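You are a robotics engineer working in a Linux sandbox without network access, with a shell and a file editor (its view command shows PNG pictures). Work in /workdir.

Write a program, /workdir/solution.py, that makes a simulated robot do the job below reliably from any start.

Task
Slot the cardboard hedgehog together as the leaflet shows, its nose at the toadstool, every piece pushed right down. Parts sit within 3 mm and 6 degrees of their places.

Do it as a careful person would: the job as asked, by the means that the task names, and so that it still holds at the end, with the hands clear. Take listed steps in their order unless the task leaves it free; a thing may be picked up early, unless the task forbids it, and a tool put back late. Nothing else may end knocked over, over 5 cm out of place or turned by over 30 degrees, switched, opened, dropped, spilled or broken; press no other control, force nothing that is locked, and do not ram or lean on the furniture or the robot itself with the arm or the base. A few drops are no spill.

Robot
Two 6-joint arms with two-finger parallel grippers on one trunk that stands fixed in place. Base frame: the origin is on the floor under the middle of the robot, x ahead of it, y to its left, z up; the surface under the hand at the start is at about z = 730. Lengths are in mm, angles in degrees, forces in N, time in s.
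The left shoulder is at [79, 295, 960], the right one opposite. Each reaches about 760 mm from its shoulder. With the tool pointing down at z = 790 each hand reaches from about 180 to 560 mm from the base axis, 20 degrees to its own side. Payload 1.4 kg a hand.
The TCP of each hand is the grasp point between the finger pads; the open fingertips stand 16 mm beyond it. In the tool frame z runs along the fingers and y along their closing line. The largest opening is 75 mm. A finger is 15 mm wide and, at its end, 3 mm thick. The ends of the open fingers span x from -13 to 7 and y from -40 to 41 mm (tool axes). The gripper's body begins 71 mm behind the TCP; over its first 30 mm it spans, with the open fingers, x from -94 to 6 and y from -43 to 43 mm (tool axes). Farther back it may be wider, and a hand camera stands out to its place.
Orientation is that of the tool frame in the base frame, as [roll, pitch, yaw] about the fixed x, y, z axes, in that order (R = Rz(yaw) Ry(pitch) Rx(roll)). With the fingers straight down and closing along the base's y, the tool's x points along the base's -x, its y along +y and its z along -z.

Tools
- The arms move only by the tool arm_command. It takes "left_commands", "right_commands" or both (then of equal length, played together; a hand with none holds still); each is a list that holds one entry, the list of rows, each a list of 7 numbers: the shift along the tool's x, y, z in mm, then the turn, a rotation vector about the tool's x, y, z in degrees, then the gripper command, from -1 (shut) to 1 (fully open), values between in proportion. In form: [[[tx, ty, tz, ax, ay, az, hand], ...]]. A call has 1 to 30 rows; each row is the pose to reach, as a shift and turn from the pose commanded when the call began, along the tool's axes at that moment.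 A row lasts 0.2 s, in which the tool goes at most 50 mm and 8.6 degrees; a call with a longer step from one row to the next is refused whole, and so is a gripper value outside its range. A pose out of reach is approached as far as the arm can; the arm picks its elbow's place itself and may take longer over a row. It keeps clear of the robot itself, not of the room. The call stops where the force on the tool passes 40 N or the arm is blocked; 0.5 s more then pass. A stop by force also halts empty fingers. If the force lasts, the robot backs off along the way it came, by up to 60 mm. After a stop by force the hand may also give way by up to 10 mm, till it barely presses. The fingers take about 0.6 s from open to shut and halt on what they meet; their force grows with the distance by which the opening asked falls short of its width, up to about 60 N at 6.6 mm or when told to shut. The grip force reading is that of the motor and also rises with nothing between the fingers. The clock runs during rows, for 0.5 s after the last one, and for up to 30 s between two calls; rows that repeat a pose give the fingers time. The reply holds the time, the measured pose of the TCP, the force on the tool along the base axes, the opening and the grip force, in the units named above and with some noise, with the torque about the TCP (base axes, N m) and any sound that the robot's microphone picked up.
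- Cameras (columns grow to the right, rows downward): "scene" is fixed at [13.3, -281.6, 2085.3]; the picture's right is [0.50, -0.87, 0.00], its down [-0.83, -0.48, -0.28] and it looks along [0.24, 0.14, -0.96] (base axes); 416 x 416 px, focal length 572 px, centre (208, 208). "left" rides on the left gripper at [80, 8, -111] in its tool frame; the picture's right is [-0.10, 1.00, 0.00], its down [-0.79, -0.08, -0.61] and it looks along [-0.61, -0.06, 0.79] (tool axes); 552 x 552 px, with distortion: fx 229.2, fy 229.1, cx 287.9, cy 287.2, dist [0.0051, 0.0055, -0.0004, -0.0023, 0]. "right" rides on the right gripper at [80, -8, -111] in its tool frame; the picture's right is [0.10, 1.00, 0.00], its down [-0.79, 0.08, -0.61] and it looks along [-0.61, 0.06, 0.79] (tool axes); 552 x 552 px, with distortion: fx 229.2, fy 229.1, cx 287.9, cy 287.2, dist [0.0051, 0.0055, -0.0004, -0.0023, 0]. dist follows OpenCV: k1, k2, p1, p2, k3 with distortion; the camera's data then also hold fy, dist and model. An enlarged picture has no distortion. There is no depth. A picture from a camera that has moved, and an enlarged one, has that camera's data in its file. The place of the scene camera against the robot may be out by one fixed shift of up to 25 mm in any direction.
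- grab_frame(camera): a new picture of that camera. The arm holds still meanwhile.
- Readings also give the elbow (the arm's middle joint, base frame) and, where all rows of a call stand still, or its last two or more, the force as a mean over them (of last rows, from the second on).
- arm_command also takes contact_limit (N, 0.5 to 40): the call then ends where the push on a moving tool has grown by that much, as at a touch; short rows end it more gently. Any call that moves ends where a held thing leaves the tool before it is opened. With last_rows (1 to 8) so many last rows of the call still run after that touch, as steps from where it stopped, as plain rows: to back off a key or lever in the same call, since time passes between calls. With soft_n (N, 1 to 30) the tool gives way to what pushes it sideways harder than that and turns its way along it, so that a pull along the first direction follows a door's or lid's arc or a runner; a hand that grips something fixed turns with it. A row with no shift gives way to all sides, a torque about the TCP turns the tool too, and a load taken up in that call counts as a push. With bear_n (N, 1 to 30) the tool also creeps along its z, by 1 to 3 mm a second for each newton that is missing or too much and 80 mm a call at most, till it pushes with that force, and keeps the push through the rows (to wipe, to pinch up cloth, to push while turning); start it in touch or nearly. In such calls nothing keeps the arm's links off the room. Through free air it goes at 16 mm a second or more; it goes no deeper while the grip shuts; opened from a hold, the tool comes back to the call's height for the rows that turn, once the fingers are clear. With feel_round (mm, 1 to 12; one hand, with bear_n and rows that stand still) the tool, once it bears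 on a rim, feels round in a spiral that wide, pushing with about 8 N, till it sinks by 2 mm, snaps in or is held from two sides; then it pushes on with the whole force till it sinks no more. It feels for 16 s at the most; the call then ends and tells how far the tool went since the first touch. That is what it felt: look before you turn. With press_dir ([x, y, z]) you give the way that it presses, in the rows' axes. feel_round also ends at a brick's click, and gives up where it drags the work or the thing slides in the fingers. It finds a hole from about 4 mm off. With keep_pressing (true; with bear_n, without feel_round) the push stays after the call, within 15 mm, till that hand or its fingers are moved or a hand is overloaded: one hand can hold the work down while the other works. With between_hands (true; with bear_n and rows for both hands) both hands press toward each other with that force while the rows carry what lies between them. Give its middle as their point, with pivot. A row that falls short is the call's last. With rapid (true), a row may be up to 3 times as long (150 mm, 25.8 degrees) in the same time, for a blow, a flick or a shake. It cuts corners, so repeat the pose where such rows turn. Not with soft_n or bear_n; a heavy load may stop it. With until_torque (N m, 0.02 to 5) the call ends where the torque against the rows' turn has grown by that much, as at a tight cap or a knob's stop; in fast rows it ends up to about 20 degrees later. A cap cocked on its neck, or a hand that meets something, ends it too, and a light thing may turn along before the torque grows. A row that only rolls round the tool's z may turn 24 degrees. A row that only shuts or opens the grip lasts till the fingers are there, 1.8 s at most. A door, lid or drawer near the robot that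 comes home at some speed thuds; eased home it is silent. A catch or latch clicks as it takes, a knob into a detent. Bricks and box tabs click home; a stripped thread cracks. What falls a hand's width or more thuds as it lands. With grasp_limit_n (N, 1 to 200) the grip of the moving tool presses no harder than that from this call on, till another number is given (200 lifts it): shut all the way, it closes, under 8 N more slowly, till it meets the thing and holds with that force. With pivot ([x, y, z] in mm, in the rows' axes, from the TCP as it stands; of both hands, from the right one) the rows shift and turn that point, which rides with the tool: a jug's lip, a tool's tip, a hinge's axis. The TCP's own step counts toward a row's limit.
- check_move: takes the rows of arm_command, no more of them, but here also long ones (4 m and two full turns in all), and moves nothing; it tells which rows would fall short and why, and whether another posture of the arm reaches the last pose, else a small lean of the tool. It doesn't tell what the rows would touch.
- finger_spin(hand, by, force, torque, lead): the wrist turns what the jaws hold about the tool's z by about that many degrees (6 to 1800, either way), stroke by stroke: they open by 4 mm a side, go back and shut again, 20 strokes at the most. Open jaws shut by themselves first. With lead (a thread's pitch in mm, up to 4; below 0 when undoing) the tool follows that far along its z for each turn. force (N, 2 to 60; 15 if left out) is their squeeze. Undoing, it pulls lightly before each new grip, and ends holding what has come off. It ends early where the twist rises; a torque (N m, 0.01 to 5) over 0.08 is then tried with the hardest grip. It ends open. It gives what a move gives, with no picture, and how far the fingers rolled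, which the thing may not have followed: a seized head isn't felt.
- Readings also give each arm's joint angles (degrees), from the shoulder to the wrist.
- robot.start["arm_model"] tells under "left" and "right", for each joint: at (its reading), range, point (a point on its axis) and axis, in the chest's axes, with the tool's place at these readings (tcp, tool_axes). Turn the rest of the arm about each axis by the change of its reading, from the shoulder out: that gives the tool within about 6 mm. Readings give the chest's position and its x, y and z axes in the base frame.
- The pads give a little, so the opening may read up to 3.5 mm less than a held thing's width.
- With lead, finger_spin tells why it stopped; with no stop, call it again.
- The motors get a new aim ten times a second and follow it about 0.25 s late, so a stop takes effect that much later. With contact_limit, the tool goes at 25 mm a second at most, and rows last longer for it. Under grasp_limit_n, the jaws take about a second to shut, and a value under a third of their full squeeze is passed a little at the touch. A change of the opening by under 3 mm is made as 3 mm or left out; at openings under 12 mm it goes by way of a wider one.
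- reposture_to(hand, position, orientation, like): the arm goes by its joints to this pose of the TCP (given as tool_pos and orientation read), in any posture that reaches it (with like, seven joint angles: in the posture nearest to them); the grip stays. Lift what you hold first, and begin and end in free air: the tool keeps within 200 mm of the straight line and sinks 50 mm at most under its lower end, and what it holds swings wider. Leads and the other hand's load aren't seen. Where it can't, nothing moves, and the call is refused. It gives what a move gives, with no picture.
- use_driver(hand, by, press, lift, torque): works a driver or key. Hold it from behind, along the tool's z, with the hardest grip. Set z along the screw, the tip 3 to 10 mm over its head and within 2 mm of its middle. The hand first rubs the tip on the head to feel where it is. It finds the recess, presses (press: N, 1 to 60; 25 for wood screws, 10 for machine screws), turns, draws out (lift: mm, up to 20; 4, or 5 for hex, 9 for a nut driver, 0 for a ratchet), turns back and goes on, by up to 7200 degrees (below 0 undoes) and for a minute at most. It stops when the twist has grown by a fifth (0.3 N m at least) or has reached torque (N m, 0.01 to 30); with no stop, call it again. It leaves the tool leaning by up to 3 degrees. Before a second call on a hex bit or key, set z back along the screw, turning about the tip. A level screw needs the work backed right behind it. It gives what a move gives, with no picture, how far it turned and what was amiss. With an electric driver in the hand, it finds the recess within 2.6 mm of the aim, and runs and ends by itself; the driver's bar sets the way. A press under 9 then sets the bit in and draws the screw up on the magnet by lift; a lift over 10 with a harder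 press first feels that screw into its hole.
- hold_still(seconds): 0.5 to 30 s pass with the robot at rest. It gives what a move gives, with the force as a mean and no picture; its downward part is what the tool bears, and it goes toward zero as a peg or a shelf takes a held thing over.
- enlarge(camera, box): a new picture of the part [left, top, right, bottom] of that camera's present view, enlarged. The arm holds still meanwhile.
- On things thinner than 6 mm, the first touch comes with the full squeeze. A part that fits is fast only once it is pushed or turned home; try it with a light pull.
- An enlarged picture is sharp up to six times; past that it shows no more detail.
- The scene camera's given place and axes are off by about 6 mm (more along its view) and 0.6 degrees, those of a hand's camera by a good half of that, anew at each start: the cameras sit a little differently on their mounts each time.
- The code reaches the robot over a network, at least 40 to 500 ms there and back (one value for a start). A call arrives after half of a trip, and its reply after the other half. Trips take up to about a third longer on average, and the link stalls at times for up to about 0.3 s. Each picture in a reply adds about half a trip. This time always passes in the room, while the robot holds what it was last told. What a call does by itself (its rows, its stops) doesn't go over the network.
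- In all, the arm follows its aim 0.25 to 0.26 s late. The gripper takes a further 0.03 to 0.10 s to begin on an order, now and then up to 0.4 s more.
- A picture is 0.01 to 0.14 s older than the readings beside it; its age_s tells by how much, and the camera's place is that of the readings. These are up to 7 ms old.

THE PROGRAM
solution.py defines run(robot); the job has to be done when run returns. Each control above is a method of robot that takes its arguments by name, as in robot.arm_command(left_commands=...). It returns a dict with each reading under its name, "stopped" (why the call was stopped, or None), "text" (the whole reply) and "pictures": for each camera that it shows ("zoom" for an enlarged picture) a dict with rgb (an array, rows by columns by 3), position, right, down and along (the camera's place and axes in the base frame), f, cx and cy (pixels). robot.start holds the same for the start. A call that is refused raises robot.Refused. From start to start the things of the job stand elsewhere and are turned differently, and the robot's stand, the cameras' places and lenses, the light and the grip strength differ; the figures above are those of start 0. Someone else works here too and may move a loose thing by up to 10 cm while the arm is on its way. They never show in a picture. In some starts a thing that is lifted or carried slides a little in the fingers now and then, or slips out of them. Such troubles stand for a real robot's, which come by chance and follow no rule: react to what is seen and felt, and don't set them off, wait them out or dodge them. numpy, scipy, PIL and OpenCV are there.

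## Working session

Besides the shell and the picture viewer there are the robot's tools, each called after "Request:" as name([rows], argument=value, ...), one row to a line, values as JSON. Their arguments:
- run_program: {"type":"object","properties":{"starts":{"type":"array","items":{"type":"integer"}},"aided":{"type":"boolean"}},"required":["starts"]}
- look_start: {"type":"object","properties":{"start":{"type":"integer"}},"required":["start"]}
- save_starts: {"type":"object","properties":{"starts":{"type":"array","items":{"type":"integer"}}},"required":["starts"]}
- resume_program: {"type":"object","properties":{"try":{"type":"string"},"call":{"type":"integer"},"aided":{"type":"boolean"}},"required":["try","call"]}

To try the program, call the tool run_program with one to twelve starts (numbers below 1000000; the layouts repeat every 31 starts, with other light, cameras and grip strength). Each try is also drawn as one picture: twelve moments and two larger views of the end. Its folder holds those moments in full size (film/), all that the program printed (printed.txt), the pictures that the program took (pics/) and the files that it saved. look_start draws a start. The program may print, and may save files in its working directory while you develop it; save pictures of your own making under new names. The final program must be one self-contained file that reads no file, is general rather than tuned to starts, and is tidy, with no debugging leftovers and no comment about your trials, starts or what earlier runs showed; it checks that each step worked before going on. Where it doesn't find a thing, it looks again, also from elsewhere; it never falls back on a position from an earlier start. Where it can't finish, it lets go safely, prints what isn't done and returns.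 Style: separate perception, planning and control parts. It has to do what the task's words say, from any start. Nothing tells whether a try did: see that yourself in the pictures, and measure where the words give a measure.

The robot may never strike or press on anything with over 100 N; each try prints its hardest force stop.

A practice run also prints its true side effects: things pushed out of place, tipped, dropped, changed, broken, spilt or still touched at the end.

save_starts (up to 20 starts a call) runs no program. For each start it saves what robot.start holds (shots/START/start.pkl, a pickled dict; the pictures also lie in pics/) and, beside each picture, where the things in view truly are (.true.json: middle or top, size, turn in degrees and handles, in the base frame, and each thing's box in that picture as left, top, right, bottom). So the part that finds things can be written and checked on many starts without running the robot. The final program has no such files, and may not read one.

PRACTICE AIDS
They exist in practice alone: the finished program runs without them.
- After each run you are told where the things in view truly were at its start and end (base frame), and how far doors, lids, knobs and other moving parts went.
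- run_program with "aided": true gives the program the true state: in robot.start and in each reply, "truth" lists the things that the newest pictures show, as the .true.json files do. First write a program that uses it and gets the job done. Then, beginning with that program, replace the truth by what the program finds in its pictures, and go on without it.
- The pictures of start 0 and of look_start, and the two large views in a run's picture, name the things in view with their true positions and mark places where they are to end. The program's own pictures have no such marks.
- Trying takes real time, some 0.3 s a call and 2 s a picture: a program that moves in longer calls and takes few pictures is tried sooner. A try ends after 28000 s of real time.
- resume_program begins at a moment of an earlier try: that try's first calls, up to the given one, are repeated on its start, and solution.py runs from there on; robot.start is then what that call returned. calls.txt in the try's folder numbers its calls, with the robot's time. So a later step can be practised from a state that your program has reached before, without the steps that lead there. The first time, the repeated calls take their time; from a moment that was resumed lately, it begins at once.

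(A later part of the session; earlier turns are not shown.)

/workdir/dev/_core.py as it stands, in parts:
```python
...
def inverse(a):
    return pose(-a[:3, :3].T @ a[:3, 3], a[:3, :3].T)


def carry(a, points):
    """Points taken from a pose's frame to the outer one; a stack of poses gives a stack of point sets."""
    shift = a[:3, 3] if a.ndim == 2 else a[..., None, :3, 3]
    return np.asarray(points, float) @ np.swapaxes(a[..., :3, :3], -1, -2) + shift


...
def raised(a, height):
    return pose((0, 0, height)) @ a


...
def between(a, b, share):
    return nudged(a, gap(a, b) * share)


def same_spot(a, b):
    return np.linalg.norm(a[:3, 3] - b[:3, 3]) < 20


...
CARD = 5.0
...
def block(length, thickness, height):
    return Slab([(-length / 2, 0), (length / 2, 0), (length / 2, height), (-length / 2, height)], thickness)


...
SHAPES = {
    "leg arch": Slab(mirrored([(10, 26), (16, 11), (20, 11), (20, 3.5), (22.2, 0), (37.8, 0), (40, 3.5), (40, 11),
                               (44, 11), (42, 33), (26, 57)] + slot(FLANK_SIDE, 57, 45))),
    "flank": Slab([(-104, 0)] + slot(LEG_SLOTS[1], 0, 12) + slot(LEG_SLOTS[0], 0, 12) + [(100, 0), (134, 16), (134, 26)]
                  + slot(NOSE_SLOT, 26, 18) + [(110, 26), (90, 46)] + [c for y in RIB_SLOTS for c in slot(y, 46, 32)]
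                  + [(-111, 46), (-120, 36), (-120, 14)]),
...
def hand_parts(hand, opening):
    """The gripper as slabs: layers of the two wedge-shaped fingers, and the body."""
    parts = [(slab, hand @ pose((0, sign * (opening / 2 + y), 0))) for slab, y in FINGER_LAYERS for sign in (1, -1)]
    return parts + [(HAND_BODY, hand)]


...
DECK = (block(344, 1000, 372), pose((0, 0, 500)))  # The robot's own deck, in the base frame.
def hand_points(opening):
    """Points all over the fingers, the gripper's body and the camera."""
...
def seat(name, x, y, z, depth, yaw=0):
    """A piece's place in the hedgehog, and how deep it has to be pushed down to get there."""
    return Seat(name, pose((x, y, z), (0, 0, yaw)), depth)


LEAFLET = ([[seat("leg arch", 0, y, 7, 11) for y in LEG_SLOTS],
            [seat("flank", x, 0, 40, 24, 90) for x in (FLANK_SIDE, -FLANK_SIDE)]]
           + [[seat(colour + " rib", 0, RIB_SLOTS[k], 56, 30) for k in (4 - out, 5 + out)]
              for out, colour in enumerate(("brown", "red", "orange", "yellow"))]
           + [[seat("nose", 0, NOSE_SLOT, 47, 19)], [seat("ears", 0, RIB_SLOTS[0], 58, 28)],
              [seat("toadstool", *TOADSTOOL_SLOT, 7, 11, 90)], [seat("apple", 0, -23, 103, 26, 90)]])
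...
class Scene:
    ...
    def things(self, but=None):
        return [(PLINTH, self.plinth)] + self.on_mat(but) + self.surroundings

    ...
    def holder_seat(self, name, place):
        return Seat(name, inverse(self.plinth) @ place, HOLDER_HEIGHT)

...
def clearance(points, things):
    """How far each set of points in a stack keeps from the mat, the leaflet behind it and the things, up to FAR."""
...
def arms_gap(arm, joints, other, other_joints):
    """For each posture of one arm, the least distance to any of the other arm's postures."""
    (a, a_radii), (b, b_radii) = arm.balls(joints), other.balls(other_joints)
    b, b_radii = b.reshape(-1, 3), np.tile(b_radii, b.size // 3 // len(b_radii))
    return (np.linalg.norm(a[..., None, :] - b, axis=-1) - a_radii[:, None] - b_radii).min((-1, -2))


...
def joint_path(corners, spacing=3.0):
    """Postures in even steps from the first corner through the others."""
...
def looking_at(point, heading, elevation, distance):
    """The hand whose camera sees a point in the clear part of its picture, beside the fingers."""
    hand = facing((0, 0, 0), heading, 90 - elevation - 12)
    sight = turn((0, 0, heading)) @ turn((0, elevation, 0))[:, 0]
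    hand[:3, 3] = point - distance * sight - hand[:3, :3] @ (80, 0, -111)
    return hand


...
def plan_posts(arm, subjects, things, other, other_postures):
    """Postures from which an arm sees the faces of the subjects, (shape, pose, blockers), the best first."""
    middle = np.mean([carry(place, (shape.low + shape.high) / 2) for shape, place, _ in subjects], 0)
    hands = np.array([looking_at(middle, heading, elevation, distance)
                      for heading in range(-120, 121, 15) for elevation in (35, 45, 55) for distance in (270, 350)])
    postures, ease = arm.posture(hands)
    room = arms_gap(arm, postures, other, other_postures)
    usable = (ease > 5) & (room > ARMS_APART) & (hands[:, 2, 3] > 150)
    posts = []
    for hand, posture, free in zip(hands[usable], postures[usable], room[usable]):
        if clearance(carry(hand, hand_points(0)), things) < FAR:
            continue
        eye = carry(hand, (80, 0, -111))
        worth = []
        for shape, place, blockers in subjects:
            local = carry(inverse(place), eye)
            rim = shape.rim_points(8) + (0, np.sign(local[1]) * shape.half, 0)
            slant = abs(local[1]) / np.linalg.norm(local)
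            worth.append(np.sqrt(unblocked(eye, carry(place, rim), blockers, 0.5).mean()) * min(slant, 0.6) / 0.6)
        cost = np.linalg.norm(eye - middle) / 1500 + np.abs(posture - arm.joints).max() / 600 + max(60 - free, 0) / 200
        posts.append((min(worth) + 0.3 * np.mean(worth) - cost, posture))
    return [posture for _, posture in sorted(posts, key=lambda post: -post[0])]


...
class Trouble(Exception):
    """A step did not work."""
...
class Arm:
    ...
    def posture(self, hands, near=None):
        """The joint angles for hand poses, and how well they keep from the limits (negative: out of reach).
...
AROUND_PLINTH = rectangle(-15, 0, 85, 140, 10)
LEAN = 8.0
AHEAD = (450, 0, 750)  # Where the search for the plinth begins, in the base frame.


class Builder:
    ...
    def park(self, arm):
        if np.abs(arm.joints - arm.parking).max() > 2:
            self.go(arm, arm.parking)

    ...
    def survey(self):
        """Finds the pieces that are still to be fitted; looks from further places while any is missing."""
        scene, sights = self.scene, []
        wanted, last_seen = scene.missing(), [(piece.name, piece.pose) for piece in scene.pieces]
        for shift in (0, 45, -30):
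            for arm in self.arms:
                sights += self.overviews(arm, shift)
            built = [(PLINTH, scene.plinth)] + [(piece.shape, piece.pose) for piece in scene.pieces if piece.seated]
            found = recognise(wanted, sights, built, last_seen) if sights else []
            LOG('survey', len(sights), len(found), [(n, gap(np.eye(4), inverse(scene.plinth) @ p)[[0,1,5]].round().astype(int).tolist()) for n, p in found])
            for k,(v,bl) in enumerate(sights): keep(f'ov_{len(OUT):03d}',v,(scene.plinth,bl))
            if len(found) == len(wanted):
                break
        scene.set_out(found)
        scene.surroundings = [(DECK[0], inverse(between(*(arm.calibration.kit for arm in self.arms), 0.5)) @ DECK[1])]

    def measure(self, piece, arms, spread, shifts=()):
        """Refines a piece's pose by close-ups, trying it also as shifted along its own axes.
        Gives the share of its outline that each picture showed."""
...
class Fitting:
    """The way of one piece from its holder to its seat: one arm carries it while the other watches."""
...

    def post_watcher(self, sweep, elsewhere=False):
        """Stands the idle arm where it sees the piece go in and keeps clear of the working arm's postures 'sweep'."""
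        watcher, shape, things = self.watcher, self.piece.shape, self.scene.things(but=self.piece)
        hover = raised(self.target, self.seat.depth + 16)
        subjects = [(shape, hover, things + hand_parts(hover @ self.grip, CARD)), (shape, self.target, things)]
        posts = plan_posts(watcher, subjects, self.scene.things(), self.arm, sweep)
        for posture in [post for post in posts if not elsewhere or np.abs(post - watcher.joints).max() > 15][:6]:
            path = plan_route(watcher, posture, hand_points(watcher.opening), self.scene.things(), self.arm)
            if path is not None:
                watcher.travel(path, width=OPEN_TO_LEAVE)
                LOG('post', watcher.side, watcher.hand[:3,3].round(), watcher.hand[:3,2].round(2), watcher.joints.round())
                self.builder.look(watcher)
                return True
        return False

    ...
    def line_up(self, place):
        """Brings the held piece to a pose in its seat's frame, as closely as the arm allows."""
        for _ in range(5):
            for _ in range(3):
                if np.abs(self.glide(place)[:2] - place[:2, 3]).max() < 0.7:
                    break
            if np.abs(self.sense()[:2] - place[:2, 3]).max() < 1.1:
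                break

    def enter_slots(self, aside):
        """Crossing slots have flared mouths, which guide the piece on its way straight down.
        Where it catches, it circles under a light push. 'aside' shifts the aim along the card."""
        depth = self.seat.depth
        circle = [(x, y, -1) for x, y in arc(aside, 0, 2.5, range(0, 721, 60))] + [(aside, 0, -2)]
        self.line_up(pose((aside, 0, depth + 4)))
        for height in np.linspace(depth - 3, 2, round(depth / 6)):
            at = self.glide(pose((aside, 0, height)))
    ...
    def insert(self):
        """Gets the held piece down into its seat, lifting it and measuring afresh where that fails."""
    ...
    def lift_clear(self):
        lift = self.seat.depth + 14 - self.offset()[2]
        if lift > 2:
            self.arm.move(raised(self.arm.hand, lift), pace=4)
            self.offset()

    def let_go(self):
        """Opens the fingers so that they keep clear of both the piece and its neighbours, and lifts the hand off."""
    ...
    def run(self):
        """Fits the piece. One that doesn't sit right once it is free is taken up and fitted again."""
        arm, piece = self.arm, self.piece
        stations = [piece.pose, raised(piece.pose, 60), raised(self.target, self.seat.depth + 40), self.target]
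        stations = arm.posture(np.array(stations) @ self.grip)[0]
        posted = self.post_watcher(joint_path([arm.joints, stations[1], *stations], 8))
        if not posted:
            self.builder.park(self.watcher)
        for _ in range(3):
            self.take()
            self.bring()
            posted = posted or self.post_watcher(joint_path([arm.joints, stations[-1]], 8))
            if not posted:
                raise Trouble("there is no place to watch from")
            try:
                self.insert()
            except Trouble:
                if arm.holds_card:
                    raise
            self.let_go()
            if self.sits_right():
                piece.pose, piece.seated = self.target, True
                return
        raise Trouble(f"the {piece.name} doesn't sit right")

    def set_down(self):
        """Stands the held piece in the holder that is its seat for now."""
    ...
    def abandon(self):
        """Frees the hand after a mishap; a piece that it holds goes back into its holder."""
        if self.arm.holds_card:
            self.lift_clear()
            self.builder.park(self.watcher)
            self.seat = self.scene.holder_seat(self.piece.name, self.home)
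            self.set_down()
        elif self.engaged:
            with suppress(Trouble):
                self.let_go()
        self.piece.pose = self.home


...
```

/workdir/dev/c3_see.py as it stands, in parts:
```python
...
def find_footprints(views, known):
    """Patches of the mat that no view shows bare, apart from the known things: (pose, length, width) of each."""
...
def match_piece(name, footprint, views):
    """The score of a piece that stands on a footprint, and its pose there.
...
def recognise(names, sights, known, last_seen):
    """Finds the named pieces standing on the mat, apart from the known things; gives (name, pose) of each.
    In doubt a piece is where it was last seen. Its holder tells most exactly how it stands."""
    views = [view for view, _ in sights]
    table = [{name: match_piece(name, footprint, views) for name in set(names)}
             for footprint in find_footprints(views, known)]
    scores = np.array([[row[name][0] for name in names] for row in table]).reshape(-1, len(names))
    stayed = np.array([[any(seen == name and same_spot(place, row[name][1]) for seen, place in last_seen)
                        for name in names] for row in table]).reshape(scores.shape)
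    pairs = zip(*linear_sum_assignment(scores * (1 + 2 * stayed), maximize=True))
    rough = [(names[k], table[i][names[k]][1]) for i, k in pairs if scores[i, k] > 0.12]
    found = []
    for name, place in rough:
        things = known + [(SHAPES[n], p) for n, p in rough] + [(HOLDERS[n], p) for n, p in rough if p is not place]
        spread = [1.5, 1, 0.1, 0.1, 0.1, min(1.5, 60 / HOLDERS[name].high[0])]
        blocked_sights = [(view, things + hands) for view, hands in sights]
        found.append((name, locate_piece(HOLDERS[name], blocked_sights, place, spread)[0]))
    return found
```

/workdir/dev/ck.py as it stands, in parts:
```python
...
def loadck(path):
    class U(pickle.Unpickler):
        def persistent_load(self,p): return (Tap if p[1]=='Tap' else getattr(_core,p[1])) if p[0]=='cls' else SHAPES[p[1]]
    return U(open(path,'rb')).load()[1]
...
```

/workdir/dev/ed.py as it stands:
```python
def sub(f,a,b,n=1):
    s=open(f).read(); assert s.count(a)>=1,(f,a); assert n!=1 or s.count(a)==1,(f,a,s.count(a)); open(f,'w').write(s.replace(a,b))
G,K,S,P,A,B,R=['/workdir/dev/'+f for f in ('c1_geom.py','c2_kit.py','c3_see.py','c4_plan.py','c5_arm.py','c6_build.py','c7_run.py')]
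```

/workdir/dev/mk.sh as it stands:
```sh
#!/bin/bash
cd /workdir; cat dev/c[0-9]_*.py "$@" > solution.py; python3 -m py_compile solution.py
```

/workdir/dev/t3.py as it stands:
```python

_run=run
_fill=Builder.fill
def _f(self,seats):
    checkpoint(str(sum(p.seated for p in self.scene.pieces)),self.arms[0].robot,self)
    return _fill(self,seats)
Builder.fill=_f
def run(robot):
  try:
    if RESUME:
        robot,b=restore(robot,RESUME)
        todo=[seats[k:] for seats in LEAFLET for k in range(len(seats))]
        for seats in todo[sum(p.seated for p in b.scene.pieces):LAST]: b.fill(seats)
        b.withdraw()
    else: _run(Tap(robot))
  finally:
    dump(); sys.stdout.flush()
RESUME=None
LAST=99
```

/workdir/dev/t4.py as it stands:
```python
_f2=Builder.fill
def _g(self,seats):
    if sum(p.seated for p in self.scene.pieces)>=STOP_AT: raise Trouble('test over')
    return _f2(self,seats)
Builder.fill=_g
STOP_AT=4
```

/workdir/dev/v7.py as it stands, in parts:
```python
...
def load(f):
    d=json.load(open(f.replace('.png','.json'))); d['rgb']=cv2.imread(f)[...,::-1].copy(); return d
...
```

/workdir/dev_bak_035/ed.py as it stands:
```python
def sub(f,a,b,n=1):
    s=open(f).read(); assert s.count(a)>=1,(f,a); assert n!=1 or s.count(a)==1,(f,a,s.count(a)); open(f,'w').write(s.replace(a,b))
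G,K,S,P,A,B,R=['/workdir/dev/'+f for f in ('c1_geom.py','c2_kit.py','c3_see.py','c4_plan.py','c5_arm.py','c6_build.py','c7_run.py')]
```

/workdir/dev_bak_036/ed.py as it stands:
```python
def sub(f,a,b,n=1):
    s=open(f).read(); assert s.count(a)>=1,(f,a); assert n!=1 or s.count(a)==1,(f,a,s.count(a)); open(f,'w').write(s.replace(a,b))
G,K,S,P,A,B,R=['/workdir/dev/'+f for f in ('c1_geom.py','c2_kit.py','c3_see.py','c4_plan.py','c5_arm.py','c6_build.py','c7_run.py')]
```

View /workdir/pics/m.png

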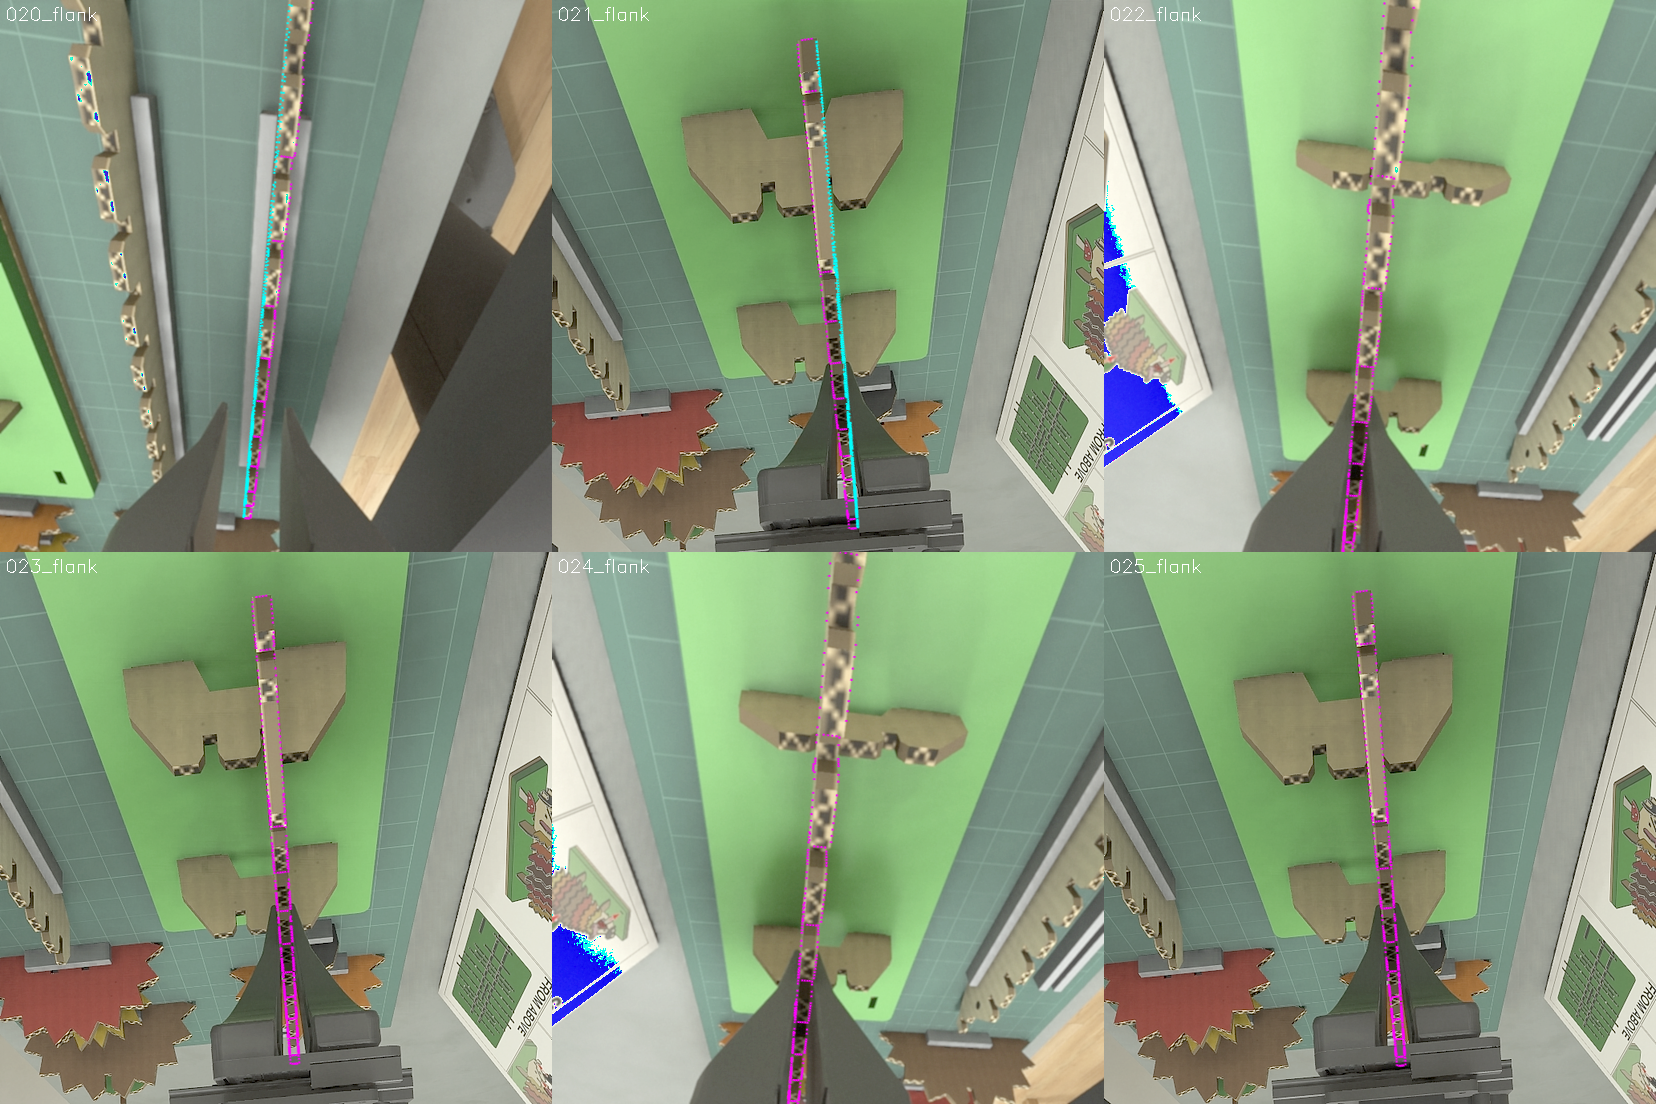

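```bash
cd /workdir; cat > dev/sl.py <<'E'
import sys; sys.path.insert(0,'/workdir/dev')
from util import *
import collections
res=collections.defaultdict(list)
for run in sorted(sum([glob.glob(f'/workdir/runs/{r}_*/') for r in sys.argv[1:]],[])):
    try: out=pickle.load(open(run+'out.pkl','rb'))
    except Exception as e: continue
    seen=set()
    ks=[k for k in out if k[0].isdigit()]
    i=0
    while i<len(ks)-1:
        a,b=out[ks[i]],out[ks[i+1]]
        if np.allclose(a['extra'][1],b['extra'][1]) and a['extra'][3][0] in (2,6):
            n,T=a['extra'][:2]
            e=carry(inverse(T),a['pose'][:3,3])-(SHAPES[n].low+SHAPES[n].high)/2
            key=(n,tuple((T[:2,3]/8).round()))
            if key not in seen:
                seen.add(key); res[n].append((round(abs(e[1])/np.linalg.norm(e),2),run.split('/')[-2]))
            i+=2
        else: i+=1
for n,v in res.items():
    v.sort(); s=np.array([x[0] for x in v]); print(n,len(v),np.percentile(s,[0,10,25,50,90]).round(2),[(float(a),b) for a,b in v if a<0.3][:14])
E
python3 dev/sl.py 033 034 035 038
```

```text
leg arch 85 [0.72 0.72 0.73 0.74 0.81] []
flank 91 [0.   0.03 0.2  0.58 0.71] [(0.0, '038_start639127'), (0.02, '033_start305'), (0.02, '035_start654159'), (0.02, '038_start639127'), (0.03, '033_start123'), (0.03, '033_start305'), (0.03, '033_start305'), (0.03, '033_start307'), (0.03, '033_start93'), (0.03, '034_start407'), (0.03, '035_start500030'), (0.03, '038_start793305'), (0.03, '038_start809038'), (0.03, '038_start954397')]
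brown rib 71 [0.73 0.74 0.81 0.82 0.83] []
red rib 70 [0.61 0.74 0.74 0.74 0.82] []
orange rib 70 [0.6  0.61 0.73 0.74 0.82] []
yellow rib 70 [0.73 0.74 0.74 0.75 0.82] []
nose 37 [0.73 0.73 0.81 0.81 0.83] []
ears 35 [0.73 0.74 0.74 0.75 0.83] []
toadstool 35 [0.19 0.2  0.71 0.71 0.72] [(0.19, '033_start123'), (0.19, '035_start883388'), (0.2, '033_start105'), (0.2, '033_start305'), (0.2, '033_start306'), (0.2, '034_start411')]
apple 36 [0.4  0.4  0.41 0.54 0.84] []
```

```bash
cd /workdir; cat dev/ck.py; cat dev/pl4.py | head -40
```

```text
from util import *
import _core
class Tap:
    def __setstate__(s,d): s.__dict__.update(d)
def loadck(path):
    class U(pickle.Unpickler):
        def persistent_load(self,p): return (Tap if p[1]=='Tap' else getattr(_core,p[1])) if p[0]=='cls' else SHAPES[p[1]]
    return U(open(path,'rb')).load()[1]
def lastck(run): return loadck(max(glob.glob(run+'/ck_*.pkl'),key=lambda f:int(f.split('_')[-1][:-4])))
def allsightings(run):
    out={0:{},1:{}}
    for f in glob.glob(run+'/ck_*.pkl'):
        b=loadck(f)
        for k,a in enumerate(b.arms):
            for q,c in a.calibration.sightings: out[k][tuple(np.round(q/4).astype(int))]=(q,c)
    return b,[list(o.values()) for o in out.values()]
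from pl2 import *
b=mk(425,-100)
todo=[seats[k:] for seats in LEAFLET for k in range(len(seats))]
for seats in todo[:14]:
    p=[q for q in b.scene.pieces if q.name==seats[0].name and not q.seated][0]; p.pose=seats[0].pose; p.seated=True
seat=todo[14][0]; piece=[q for q in b.scene.pieces if q.name=='toadstool'][0]; things=b.scene.things(but=piece)
grips,costs=grips_on(piece.shape,range(-20,56,5))
rt=clearance(carry(piece.pose@grips,hand_points(22)),things)
arm=b.arms[0]
for yaw in (0,180):
    T=seat.pose@pose(rotation=(0,0,yaw))
    r=clearance(carry(T@grips,hand_points(12)),things)
    J,e=arm.posture(np.array([piece.pose,raised(piece.pose,35),T,raised(T,26)])[:,None]@grips)
    for k in range(len(grips)):
        if e[:2,k].min()>0 and abs(carry(grips[k],PAD.mean(0))[0])<2.5: print(yaw,grips[k][:3,2].round(2),rt[k].round(1),r[k].round(1),e[:,k].round(),J[2,k].round())
```

```bash
cd /workdir/dev; cat > p5.py <<'E'
from ck import *
b=loadck(sys.argv[1]); n=sum(p.seated for p in b.scene.pieces)
todo=[seats[k:] for seats in LEAFLET for k in range(len(seats))]
plan=b.plan(todo[n]); f=Fitting(b,plan); arm,piece,w=f.arm,f.piece,f.watcher
st=arm.posture(np.array([piece.pose, raised(piece.pose, 60), raised(f.target, f.seat.depth + 40), f.target])@f.grip)[0]
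hover=raised(f.target,f.seat.depth+16)
full=joint_path([arm.joints,st[1],*st],8); small=joint_path([arm.posture(hover@f.grip)[0],st[-1]],8)
mid=np.mean([carry(p,(piece.shape.low+piece.shape.high)/2) for p in (hover,f.target)],0)
print(piece.name,arm.side,mid,(hover@f.grip).round(2))
for h in range(-120,121,15):
  for e in (35,45,55,65):
    for d in (200,270,350):
        hand=looking_at(mid,h,e,d); q,ease=w.posture(hand)
        eye=carry(hand,(80,0,-111)); l=carry(inverse(hover),eye)
        if ease>0: print(h,e,d,'ease',round(ease),'gap',round(arms_gap(w,q,arm,full)),round(arms_gap(w,q,arm,small)),'z',round(hand[2,3]),'clr',round(clearance(carry(hand,hand_points(0)),b.scene.things())),'slant',round(abs(l[1])/np.linalg.norm(l),2))
E
python3 p5.py ../runs/038_start639127/ck_2.pkl
```

```text
flank right [ 0.98621174  7.5234826  83.        ] [[ -0.    -1.     0.     0.98]
 [ -0.98   0.     0.17  -3.02]
 [ -0.17   0.    -0.98 116.6 ]
 [  0.     0.     0.     1.  ]]
-105 35 200 ease 10 gap -96 -94 z 171 clr 15 slant 0.2
-105 35 270 ease 8 gap -36 -30 z 211 clr 15 slant 0.21
-105 45 200 ease 3 gap -103 -107 z 175 clr 15 slant 0.18
-90 35 200 ease 15 gap -93 -92 z 171 clr 15 slant 0.0
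-90 35 270 ease 16 gap -40 -28 z 211 clr 15 slant 0.0
-90 35 350 ease 15 gap 36 49 z 257 clr 15 slant 0.0
-90 45 200 ease 9 gap -100 -105 z 175 clr 15 slant 0.0
-90 45 270 ease 10 gap -62 -48 z 224 clr 15 slant 0.0
-90 45 350 ease 4 gap 7 18 z 281 clr 15 slant 0.0
-75 35 200 ease 19 gap -87 -88 z 171 clr 15 slant 0.2
-75 35 270 ease 21 gap -47 -25 z 211 clr 15 slant 0.21
-75 35 350 ease 22 gap 27 51 z 257 clr 15 slant 0.21
-75 45 200 ease 12 gap -98 -100 z 175 clr 15 slant 0.18
-75 45 270 ease 14 gap -67 -45 z 224 clr 15 slant 0.18
-75 45 350 ease 14 gap -3 20 z 281 clr 15 slant 0.18
-60 35 200 ease 21 gap -89 -82 z 171 clr 15 slant 0.4
-60 35 270 ease 24 gap -59 -20 z 211 clr 15 slant 0.4
-60 35 350 ease 25 gap 10 54 z 257 clr 15 slant 0.4
-60 45 200 ease 14 gap -100 -95 z 175 clr 15 slant 0.34
-60 45 270 ease 16 gap -71 -40 z 224 clr 15 slant 0.35
-60 45 350 ease 17 gap -18 23 z 281 clr 15 slant 0.35
-60 55 270 ease 4 gap -84 -78 z 233 clr 15 slant 0.28
-45 35 200 ease 21 gap -91 -75 z 171 clr 15 slant 0.56
-45 35 270 ease 24 gap -72 -14 z 211 clr 15 slant 0.57
-45 35 350 ease 26 gap -9 60 z 257 clr 15 slant 0.57
-45 45 200 ease 14 gap -99 -89 z 175 clr 15 slant 0.49
-45 45 270 ease 17 gap -79 -41 z 224 clr 15 slant 0.49
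-45 45 350 ease 18 gap -36 15 z 281 clr 15 slant 0.49
-45 55 200 ease 0 gap -93 -98 z 176 clr 15 slant 0.4
-45 55 270 ease 5 gap -78 -75 z 233 clr 15 slant 0.4
-45 55 350 ease 1 gap -62 -28 z 299 clr 15 slant 0.4
-30 35 200 ease 20 gap -100 -68 z 171 clr 15 slant 0.69
-30 35 270 ease 23 gap -80 -8 z 211 clr 15 slant 0.7
-30 35 350 ease 24 gap -33 45 z 257 clr 15 slant 0.7
-30 45 200 ease 13 gap -96 -85 z 175 clr 15 slant 0.6
-30 45 270 ease 16 gap -77 -50 z 224 clr 15 slant 0.6
-30 45 350 ease 16 gap -58 0 z 281 clr 15 slant 0.6
-30 55 270 ease 3 gap -83 -83 z 233 clr 15 slant 0.49
-15 35 200 ease 18 gap -102 -62 z 171 clr 15 slant 0.78
-15 35 270 ease 20 gap -80 -26 z 211 clr 15 slant 0.78
-15 35 350 ease 20 gap -67 13 z 257 clr 15 slant 0.78
-15 45 200 ease 12 gap -93 -80 z 175 clr 15 slant 0.67
-15 45 270 ease 13 gap -78 -58 z 224 clr 15 slant 0.67
-15 45 350 ease 13 gap -74 -22 z 281 clr 15 slant 0.68
0 35 200 ease 14 gap -102 -57 z 171 clr 15 slant 0.81
0 35 270 ease 15 gap -85 -44 z 211 clr 15 slant 0.81
0 35 350 ease 13 gap -96 -24 z 257 clr 15 slant 0.81
0 45 200 ease 8 gap -86 -76 z 175 clr 15 slant 0.7
0 45 270 ease 8 gap -96 -75 z 224 clr 15 slant 0.7
15 35 200 ease 7 gap -109 -52 z 171 clr 15 slant 0.79
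15 35 270 ease 1 gap -78 -56 z 211 clr 15 slant 0.79
```

```bash
cd /workdir/dev; cat > /tmp/e.py <<'E'
from ed import *
sub(P,'''    """Postures from which an arm sees the faces of the subjects, (shape, pose, blockers), the best first."""
''','''    """Postures from which an arm sees the faces of the subjects, (shape, pose, blockers), the best first.
    Each comes with the worth of its view, from 0 (edge-on or hidden) to 1."""
''')
sub(P,'''        posts.append((min(worth) + 0.3 * np.mean(worth) - cost, posture))
    return [posture for _, posture in sorted(posts, key=lambda post: -post[0])]
''','''        posts.append((min(worth) + 0.3 * np.mean(worth) - cost, posture, min(worth)))
    return [post[1:] for post in sorted(posts, key=lambda post: -post[0])]
''')
E
PYTHONPATH=. python3 /tmp/e.py; cat > p6.py <<'E'
from ck import *
from multiprocessing import Pool
def job(path):
    b=loadck(path); n=sum(p.seated for p in b.scene.pieces)
    todo=[seats[k:] for seats in LEAFLET for k in range(len(seats))]
    plan=b.plan(todo[n]); f=Fitting(b,plan); arm,piece,w=f.arm,f.piece,f.watcher
    st=arm.posture(np.array([piece.pose, raised(piece.pose, 60), raised(f.target, f.seat.depth + 40), f.target])@f.grip)[0]
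    hover=raised(f.target,f.seat.depth+16)
    full=joint_path([arm.joints,st[1],*st],8); small=joint_path([arm.posture(hover@f.grip)[0],st[-1]],8)
    things=b.scene.things(but=piece); shape=piece.shape
    subjects = [(shape, hover, things + hand_parts(hover @ f.grip, CARD)), (shape, f.target, things)]
    r=[]
    for sw in (full,small):
        p=plan_posts(w,subjects,b.scene.things(),arm,sw); r.append(round(float(p[0][1]),2) if p else -1)
    return n,piece.name,tuple((arm.calibration.kit[:2,3]/25).round().astype(int)*25),arm.side[0],r
if __name__=='__main__':
    paths=sorted(sum([glob.glob(f'/workdir/runs/{r}_*/ck_*.pkl') for r in sys.argv[1:]],[]))
    with Pool(4) as P_: R=P_.map(job,paths)
    import collections
    D=collections.defaultdict(list)
    for n,name,lay,side,r in R: D[n,name].append(f'{side}{r[0]:.2f}/{r[1]:.2f}')
    for k in sorted(D): print(k,' '.join(sorted(D[k],key=lambda s:s[1:])[:16]))
E
nproc; time OMP_NUM_THREADS=1 python3 p6.py 034 035
```

```text
2multiprocessing.pool.RemoteTraceback: 
"""
Traceback (most recent call last):
  File "/workdir/dev/p6.py", line 6, in job
    plan=b.plan(todo[n]); f=Fitting(b,plan); arm,piece,w=f.arm,f.piece,f.watcher
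  File "/workdir/dev/_core.py", line 1410, in plan
    raise Trouble(f"no {name} stands on the mat")
_core.Trouble: no brown rib stands on the mat
"""

The above exception was the direct cause of the following exception:

Traceback (most recent call last):
  File "/workdir/dev/p6.py", line 18, in <module>
    with Pool(4) as P_: R=P_.map(job,paths)
                          ~~~~~~^^^^^^^^^^^
_core.Trouble: no brown rib stands on the mat

real	3m0.271s
user	5m42.992s
sys	0m4.675s
```

```bash
cd /workdir/dev; sed -i 's/Pool(4)/Pool(2)/; s/^    with Pool/    paths=[p for p in paths if "start408" not in p or "035_" in p]\n    with Pool/' p6.py; time OMP_NUM_THREADS=1 python3 p6.py 034 035
```

```text
(0, 'leg arch') l-1.00/0.79 l0.79/0.79 l0.79/0.79 l0.79/0.79 l0.79/0.79 l0.79/0.79 l0.79/0.79 l0.79/0.79 l0.79/0.79 l0.79/0.79 l0.79/0.79 l0.79/0.79 l0.79/0.79 l0.79/0.79 l0.79/0.79 l0.79/0.79
(1, 'leg arch') r0.79/0.79 r0.79/0.79 r0.79/0.79 r0.79/0.79 r0.79/0.79 r0.79/0.79 r0.79/0.79 r0.79/0.79 r0.79/0.79 r0.79/0.79 r0.79/0.79 r0.79/0.79 r0.79/0.79 r0.79/0.79 r0.79/0.79 r0.79/0.79
(2, 'flank') r-1.00/0.84 r-1.00/0.94 r0.00/0.94 r0.00/0.94 r0.00/0.94 r0.26/0.94 l0.56/0.94 r0.56/0.94 l0.57/0.94 r0.83/0.92 r0.83/0.92 r0.83/0.92 r0.83/0.92 r0.83/0.92 r0.83/0.92 r0.83/0.93
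(3, 'flank') r-1.00/0.84 r-1.00/0.94 r0.26/0.84 r0.26/0.94 r0.26/0.94 r0.26/0.94 r0.26/0.94 r0.56/0.94 r0.59/0.95 r0.59/0.95 r0.84/0.94 r0.84/0.94 r0.84/0.94 r0.84/0.95 r0.84/0.95 r0.84/0.95
(4, 'brown rib') r-1.00/0.88 r-1.00/0.88 r-1.00/0.88 r-1.00/0.88 r-1.00/0.90 r-1.00/0.90 r-1.00/0.90 r-1.00/0.90 r-1.00/0.90 r-1.00/0.90 r-1.00/0.90 r-1.00/0.90 r-1.00/0.90 r-1.00/0.90 l0.88/0.88 l0.90/0.88
(5, 'brown rib') r-1.00/0.68 r-1.00/0.68 r-1.00/0.68 r0.68/0.68 r0.68/0.68 r0.68/0.68 r0.68/0.68 r0.68/0.68 r0.68/0.68 r0.68/0.68 r0.68/0.68 r0.68/0.68 r0.68/0.68 r0.68/0.68 r0.68/0.68 r0.68/0.69
(6, 'red rib') r-1.00/0.89 r-1.00/0.89 r-1.00/0.89 l0.54/0.58 l0.58/0.58 l0.58/0.58 l0.58/0.58 l0.58/0.58 l0.58/0.58 l0.58/0.58 l0.58/0.58 l0.58/0.58 l0.58/0.58 l0.58/0.58 l0.58/0.58 l0.58/0.58
(7, 'red rib') r-1.00/0.58 r-1.00/0.58 r-1.00/0.58 r-1.00/0.58 r0.58/0.57 r0.58/0.58 r0.58/0.58 r0.58/0.58 r0.58/0.58 r0.58/0.58 r0.58/0.58 r0.58/0.58 r0.58/0.58 r0.58/0.58 r0.58/0.58 r0.58/0.58
(8, 'orange rib') r-1.00/0.84 r-1.00/0.84 l0.53/0.53 l0.53/0.53 l0.53/0.53 l0.53/0.53 l0.53/0.53 l0.53/0.55 l0.53/0.55 l0.53/0.55 l0.55/0.55 l0.55/0.55 l0.55/0.55 l0.55/0.55 l0.55/0.59 l0.59/0.55
(9, 'orange rib') r-1.00/0.53 r-1.00/0.55 r0.55/0.55 r0.55/0.55 r0.55/0.55 r0.55/0.55 r0.55/0.55 r0.55/0.55 r0.55/0.55 r0.55/0.59 r0.55/0.59 r0.55/0.59 r0.55/0.59 r0.55/0.59 r0.55/0.59 r0.55/0.59
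(10, 'yellow rib') l0.54/0.62 l0.54/0.62 l0.54/0.62 l0.54/0.62 l0.54/0.62 l0.54/0.62 l0.54/0.62 l0.54/0.62 l0.62/0.62 l0.62/0.62 l0.62/0.62 l0.62/0.62 l0.62/0.62 l0.62/0.62 l0.62/0.62 l0.62/0.62
(11, 'yellow rib') r0.54/0.62 r0.54/0.62 r0.54/0.62 r0.54/0.62 r0.54/0.62 r0.54/0.62 r0.54/0.62 r0.54/0.62 r0.54/0.62 r0.54/0.62 r0.54/0.62 r0.62/0.62 r0.62/0.62 r0.62/0.62 r0.62/0.62 r0.62/0.62
(12, 'nose') l-1.00/0.68 r0.81/0.81 r0.81/0.81 r0.81/0.81 r0.81/0.81 r0.81/0.81 r0.81/0.81 r0.81/0.81 r0.81/0.81 r0.81/0.81 r0.81/0.81 r0.81/0.81 r0.81/0.81 r0.81/0.81 r0.81/0.81 r0.81/0.81
(13, 'ears') l0.78/0.78 l0.78/0.78 l0.78/0.78 l0.78/0.78 l0.78/0.78 l0.78/0.78 l0.78/0.78 l0.78/0.78 l0.78/0.78 l0.78/0.78 l0.78/0.78 l0.78/0.78 l0.78/0.78 l0.78/0.78 l0.78/0.78 l0.78/0.78
(14, 'toadstool') l-1.00/0.84 l-1.00/0.84 l-1.00/0.84 l-1.00/0.84 l-1.00/0.84 l-1.00/0.84 l-1.00/0.84 l-1.00/0.84 l-1.00/0.84 l-1.00/0.84 l-1.00/0.84 l-1.00/0.84 l-1.00/0.84 l-1.00/0.84 l-1.00/0.84 l-1.00/0.84
(15, 'apple') r-1.00/0.82 r-1.00/0.82 r-1.00/0.82 r0.44/0.82 r0.44/0.82 r0.44/0.82 r0.44/0.82 r0.44/0.82 r0.44/0.82 r0.44/0.82 r0.44/0.85 r0.44/0.85 r0.44/0.85 r0.44/0.85 r0.44/0.85 r0.44/0.85
real	2m45.475s
user	5m15.054s
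sys	0m4.930s
```

```bash
cd /workdir/dev; cat > /tmp/e.py <<'E'
from ed import *
sub(B,'''    def post_watcher(self, sweep, elsewhere=False):
        """Stands the idle arm where it sees the piece go in and keeps clear of the working arm's postures 'sweep'."""
''','''    def post_watcher(self, sweep, least_worth=0.0, elsewhere=False):
        """Stands the idle arm where it sees the piece go in and keeps clear of the working arm's postures 'sweep'.
        Tells whether there is such a place with a view that is good enough."""
''')
sub(B,'''        posts = plan_posts(watcher, subjects, self.scene.things(), self.arm, sweep)
        for posture in [post for post in posts if not elsewhere or np.abs(post - watcher.joints).max() > 15][:6]:
''','''        posts = [post for post, worth in plan_posts(watcher, subjects, self.scene.things(), self.arm, sweep)
                 if worth >= least_worth and not (elsewhere and np.abs(post - watcher.joints).max() < 15)]
        for posture in posts[:6]:
''')
sub(B,'''        posted = self.post_watcher(joint_path([arm.joints, stations[1], *stations], 8))
''','''        posted = self.post_watcher(joint_path([arm.joints, stations[1], *stations], 8), GOOD_VIEW)
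''')
sub(B,'''LEAN = 8.0
''','''LEAN = 8.0
GOOD_VIEW = 0.5
''')
sub(B,'''        """Fits the piece. One that doesn't sit right once it is free is taken up and fitted again."""
''','''        """Fits the piece. Where the carrying arm's way leaves the watcher no good view, that one comes after it.
        A piece that doesn't sit right once it is free is taken up and fitted again."""
''')
sub(B,'''        if self.arm.holds_card:
            self.lift_clear()
            self.builder.park(self.watcher)
            self.seat = self.scene.holder_seat(self.piece.name, self.home)
            self.set_down()
        elif self.engaged:
            with suppress(Trouble):
                self.let_go()
        self.piece.pose = self.home
''','''        for _ in range(3):
            with suppress(Trouble):
                if self.arm.holds_card:
                    self.lift_clear()
                    self.builder.park(self.watcher)
                    self.seat = self.scene.holder_seat(self.piece.name, self.home)
                    self.set_down()
                elif self.engaged:
                    self.let_go()
        if self.arm.holds_card:
            raise Trouble(f"the {self.piece.name} can't be put back")
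        self.piece.pose = self.home
''')
sub(S,'''    """Finds the named pieces standing on the mat, apart from the known things; gives (name, pose) of each.
    In doubt a piece is where it was last seen. Its holder tells most exactly how it stands."""
    views = [view for view, _ in sights]
    table = [{name: match_piece(name, footprint, views) for name in set(names)}
             for footprint in find_footprints(views, known)]
''','''    """Finds the named pieces standing on the mat, apart from the known things; gives (name, pose) of each,
    and the footprints left over. In doubt a piece is where it was last seen. Its holder tells most exactly
    how it stands."""
    views = [view for view, _ in sights]
    footprints = find_footprints(views, known) if views else []
    table = [{name: match_piece(name, footprint, views) for name in set(names)} for footprint in footprints]
''')
sub(S,'''    return found
''','''    return found, [spot for spot in footprints if not any(same_spot(spot[0], place) for _, place in found)]
''') if open(S).read().count('    return found\n')==1 else print('check')
sub(B,'''            found = recognise(wanted, sights, built, last_seen) if sights else []
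''','''            found, left_over = recognise(wanted, sights, built, last_seen)
''')
sub(B,'''        scene.surroundings = [(DECK[0], inverse(between(*(arm.calibration.kit for arm in self.arms), 0.5)) @ DECK[1])]
''','''        scene.surroundings = [(DECK[0], inverse(between(*(arm.calibration.kit for arm in self.arms), 0.5)) @ DECK[1])]
        if len(found) < len(wanted):  # A missing piece may stand on any footprint that is left over.
            scene.surroundings += [(block(length + 10, 10, 80), place) for place, length, _ in left_over]
''')
E
PYTHONPATH=. python3 /tmp/e.py; tail -5 c3_see.py; cd ..; dev/mk.sh dev/h.py dev/t3.py; python3 - <<'E'
import random
random.seed()
R=random.sample(range(1000,1000000),600)
s=[next(x for x in R if x%31==m) for m in (0,15,4,22,30,11,20,12,3,2)]; print(s)
E
```

```text
        things = known + [(SHAPES[n], p) for n, p in rough] + [(HOLDERS[n], p) for n, p in rough if p is not place]
        spread = [1.5, 1, 0.1, 0.1, 0.1, min(1.5, 60 / HOLDERS[name].high[0])]
        blocked_sights = [(view, things + hands) for view, hands in sights]
        found.append((name, locate_piece(HOLDERS[name], blocked_sights, place, spread)[0]))
    return found, [spot for spot in footprints if not any(same_spot(spot[0], place) for _, place in found)]
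[410905, 724671, 230892, 237978, 945840, 647074, 568405, 61702, 856626, 485028]
```

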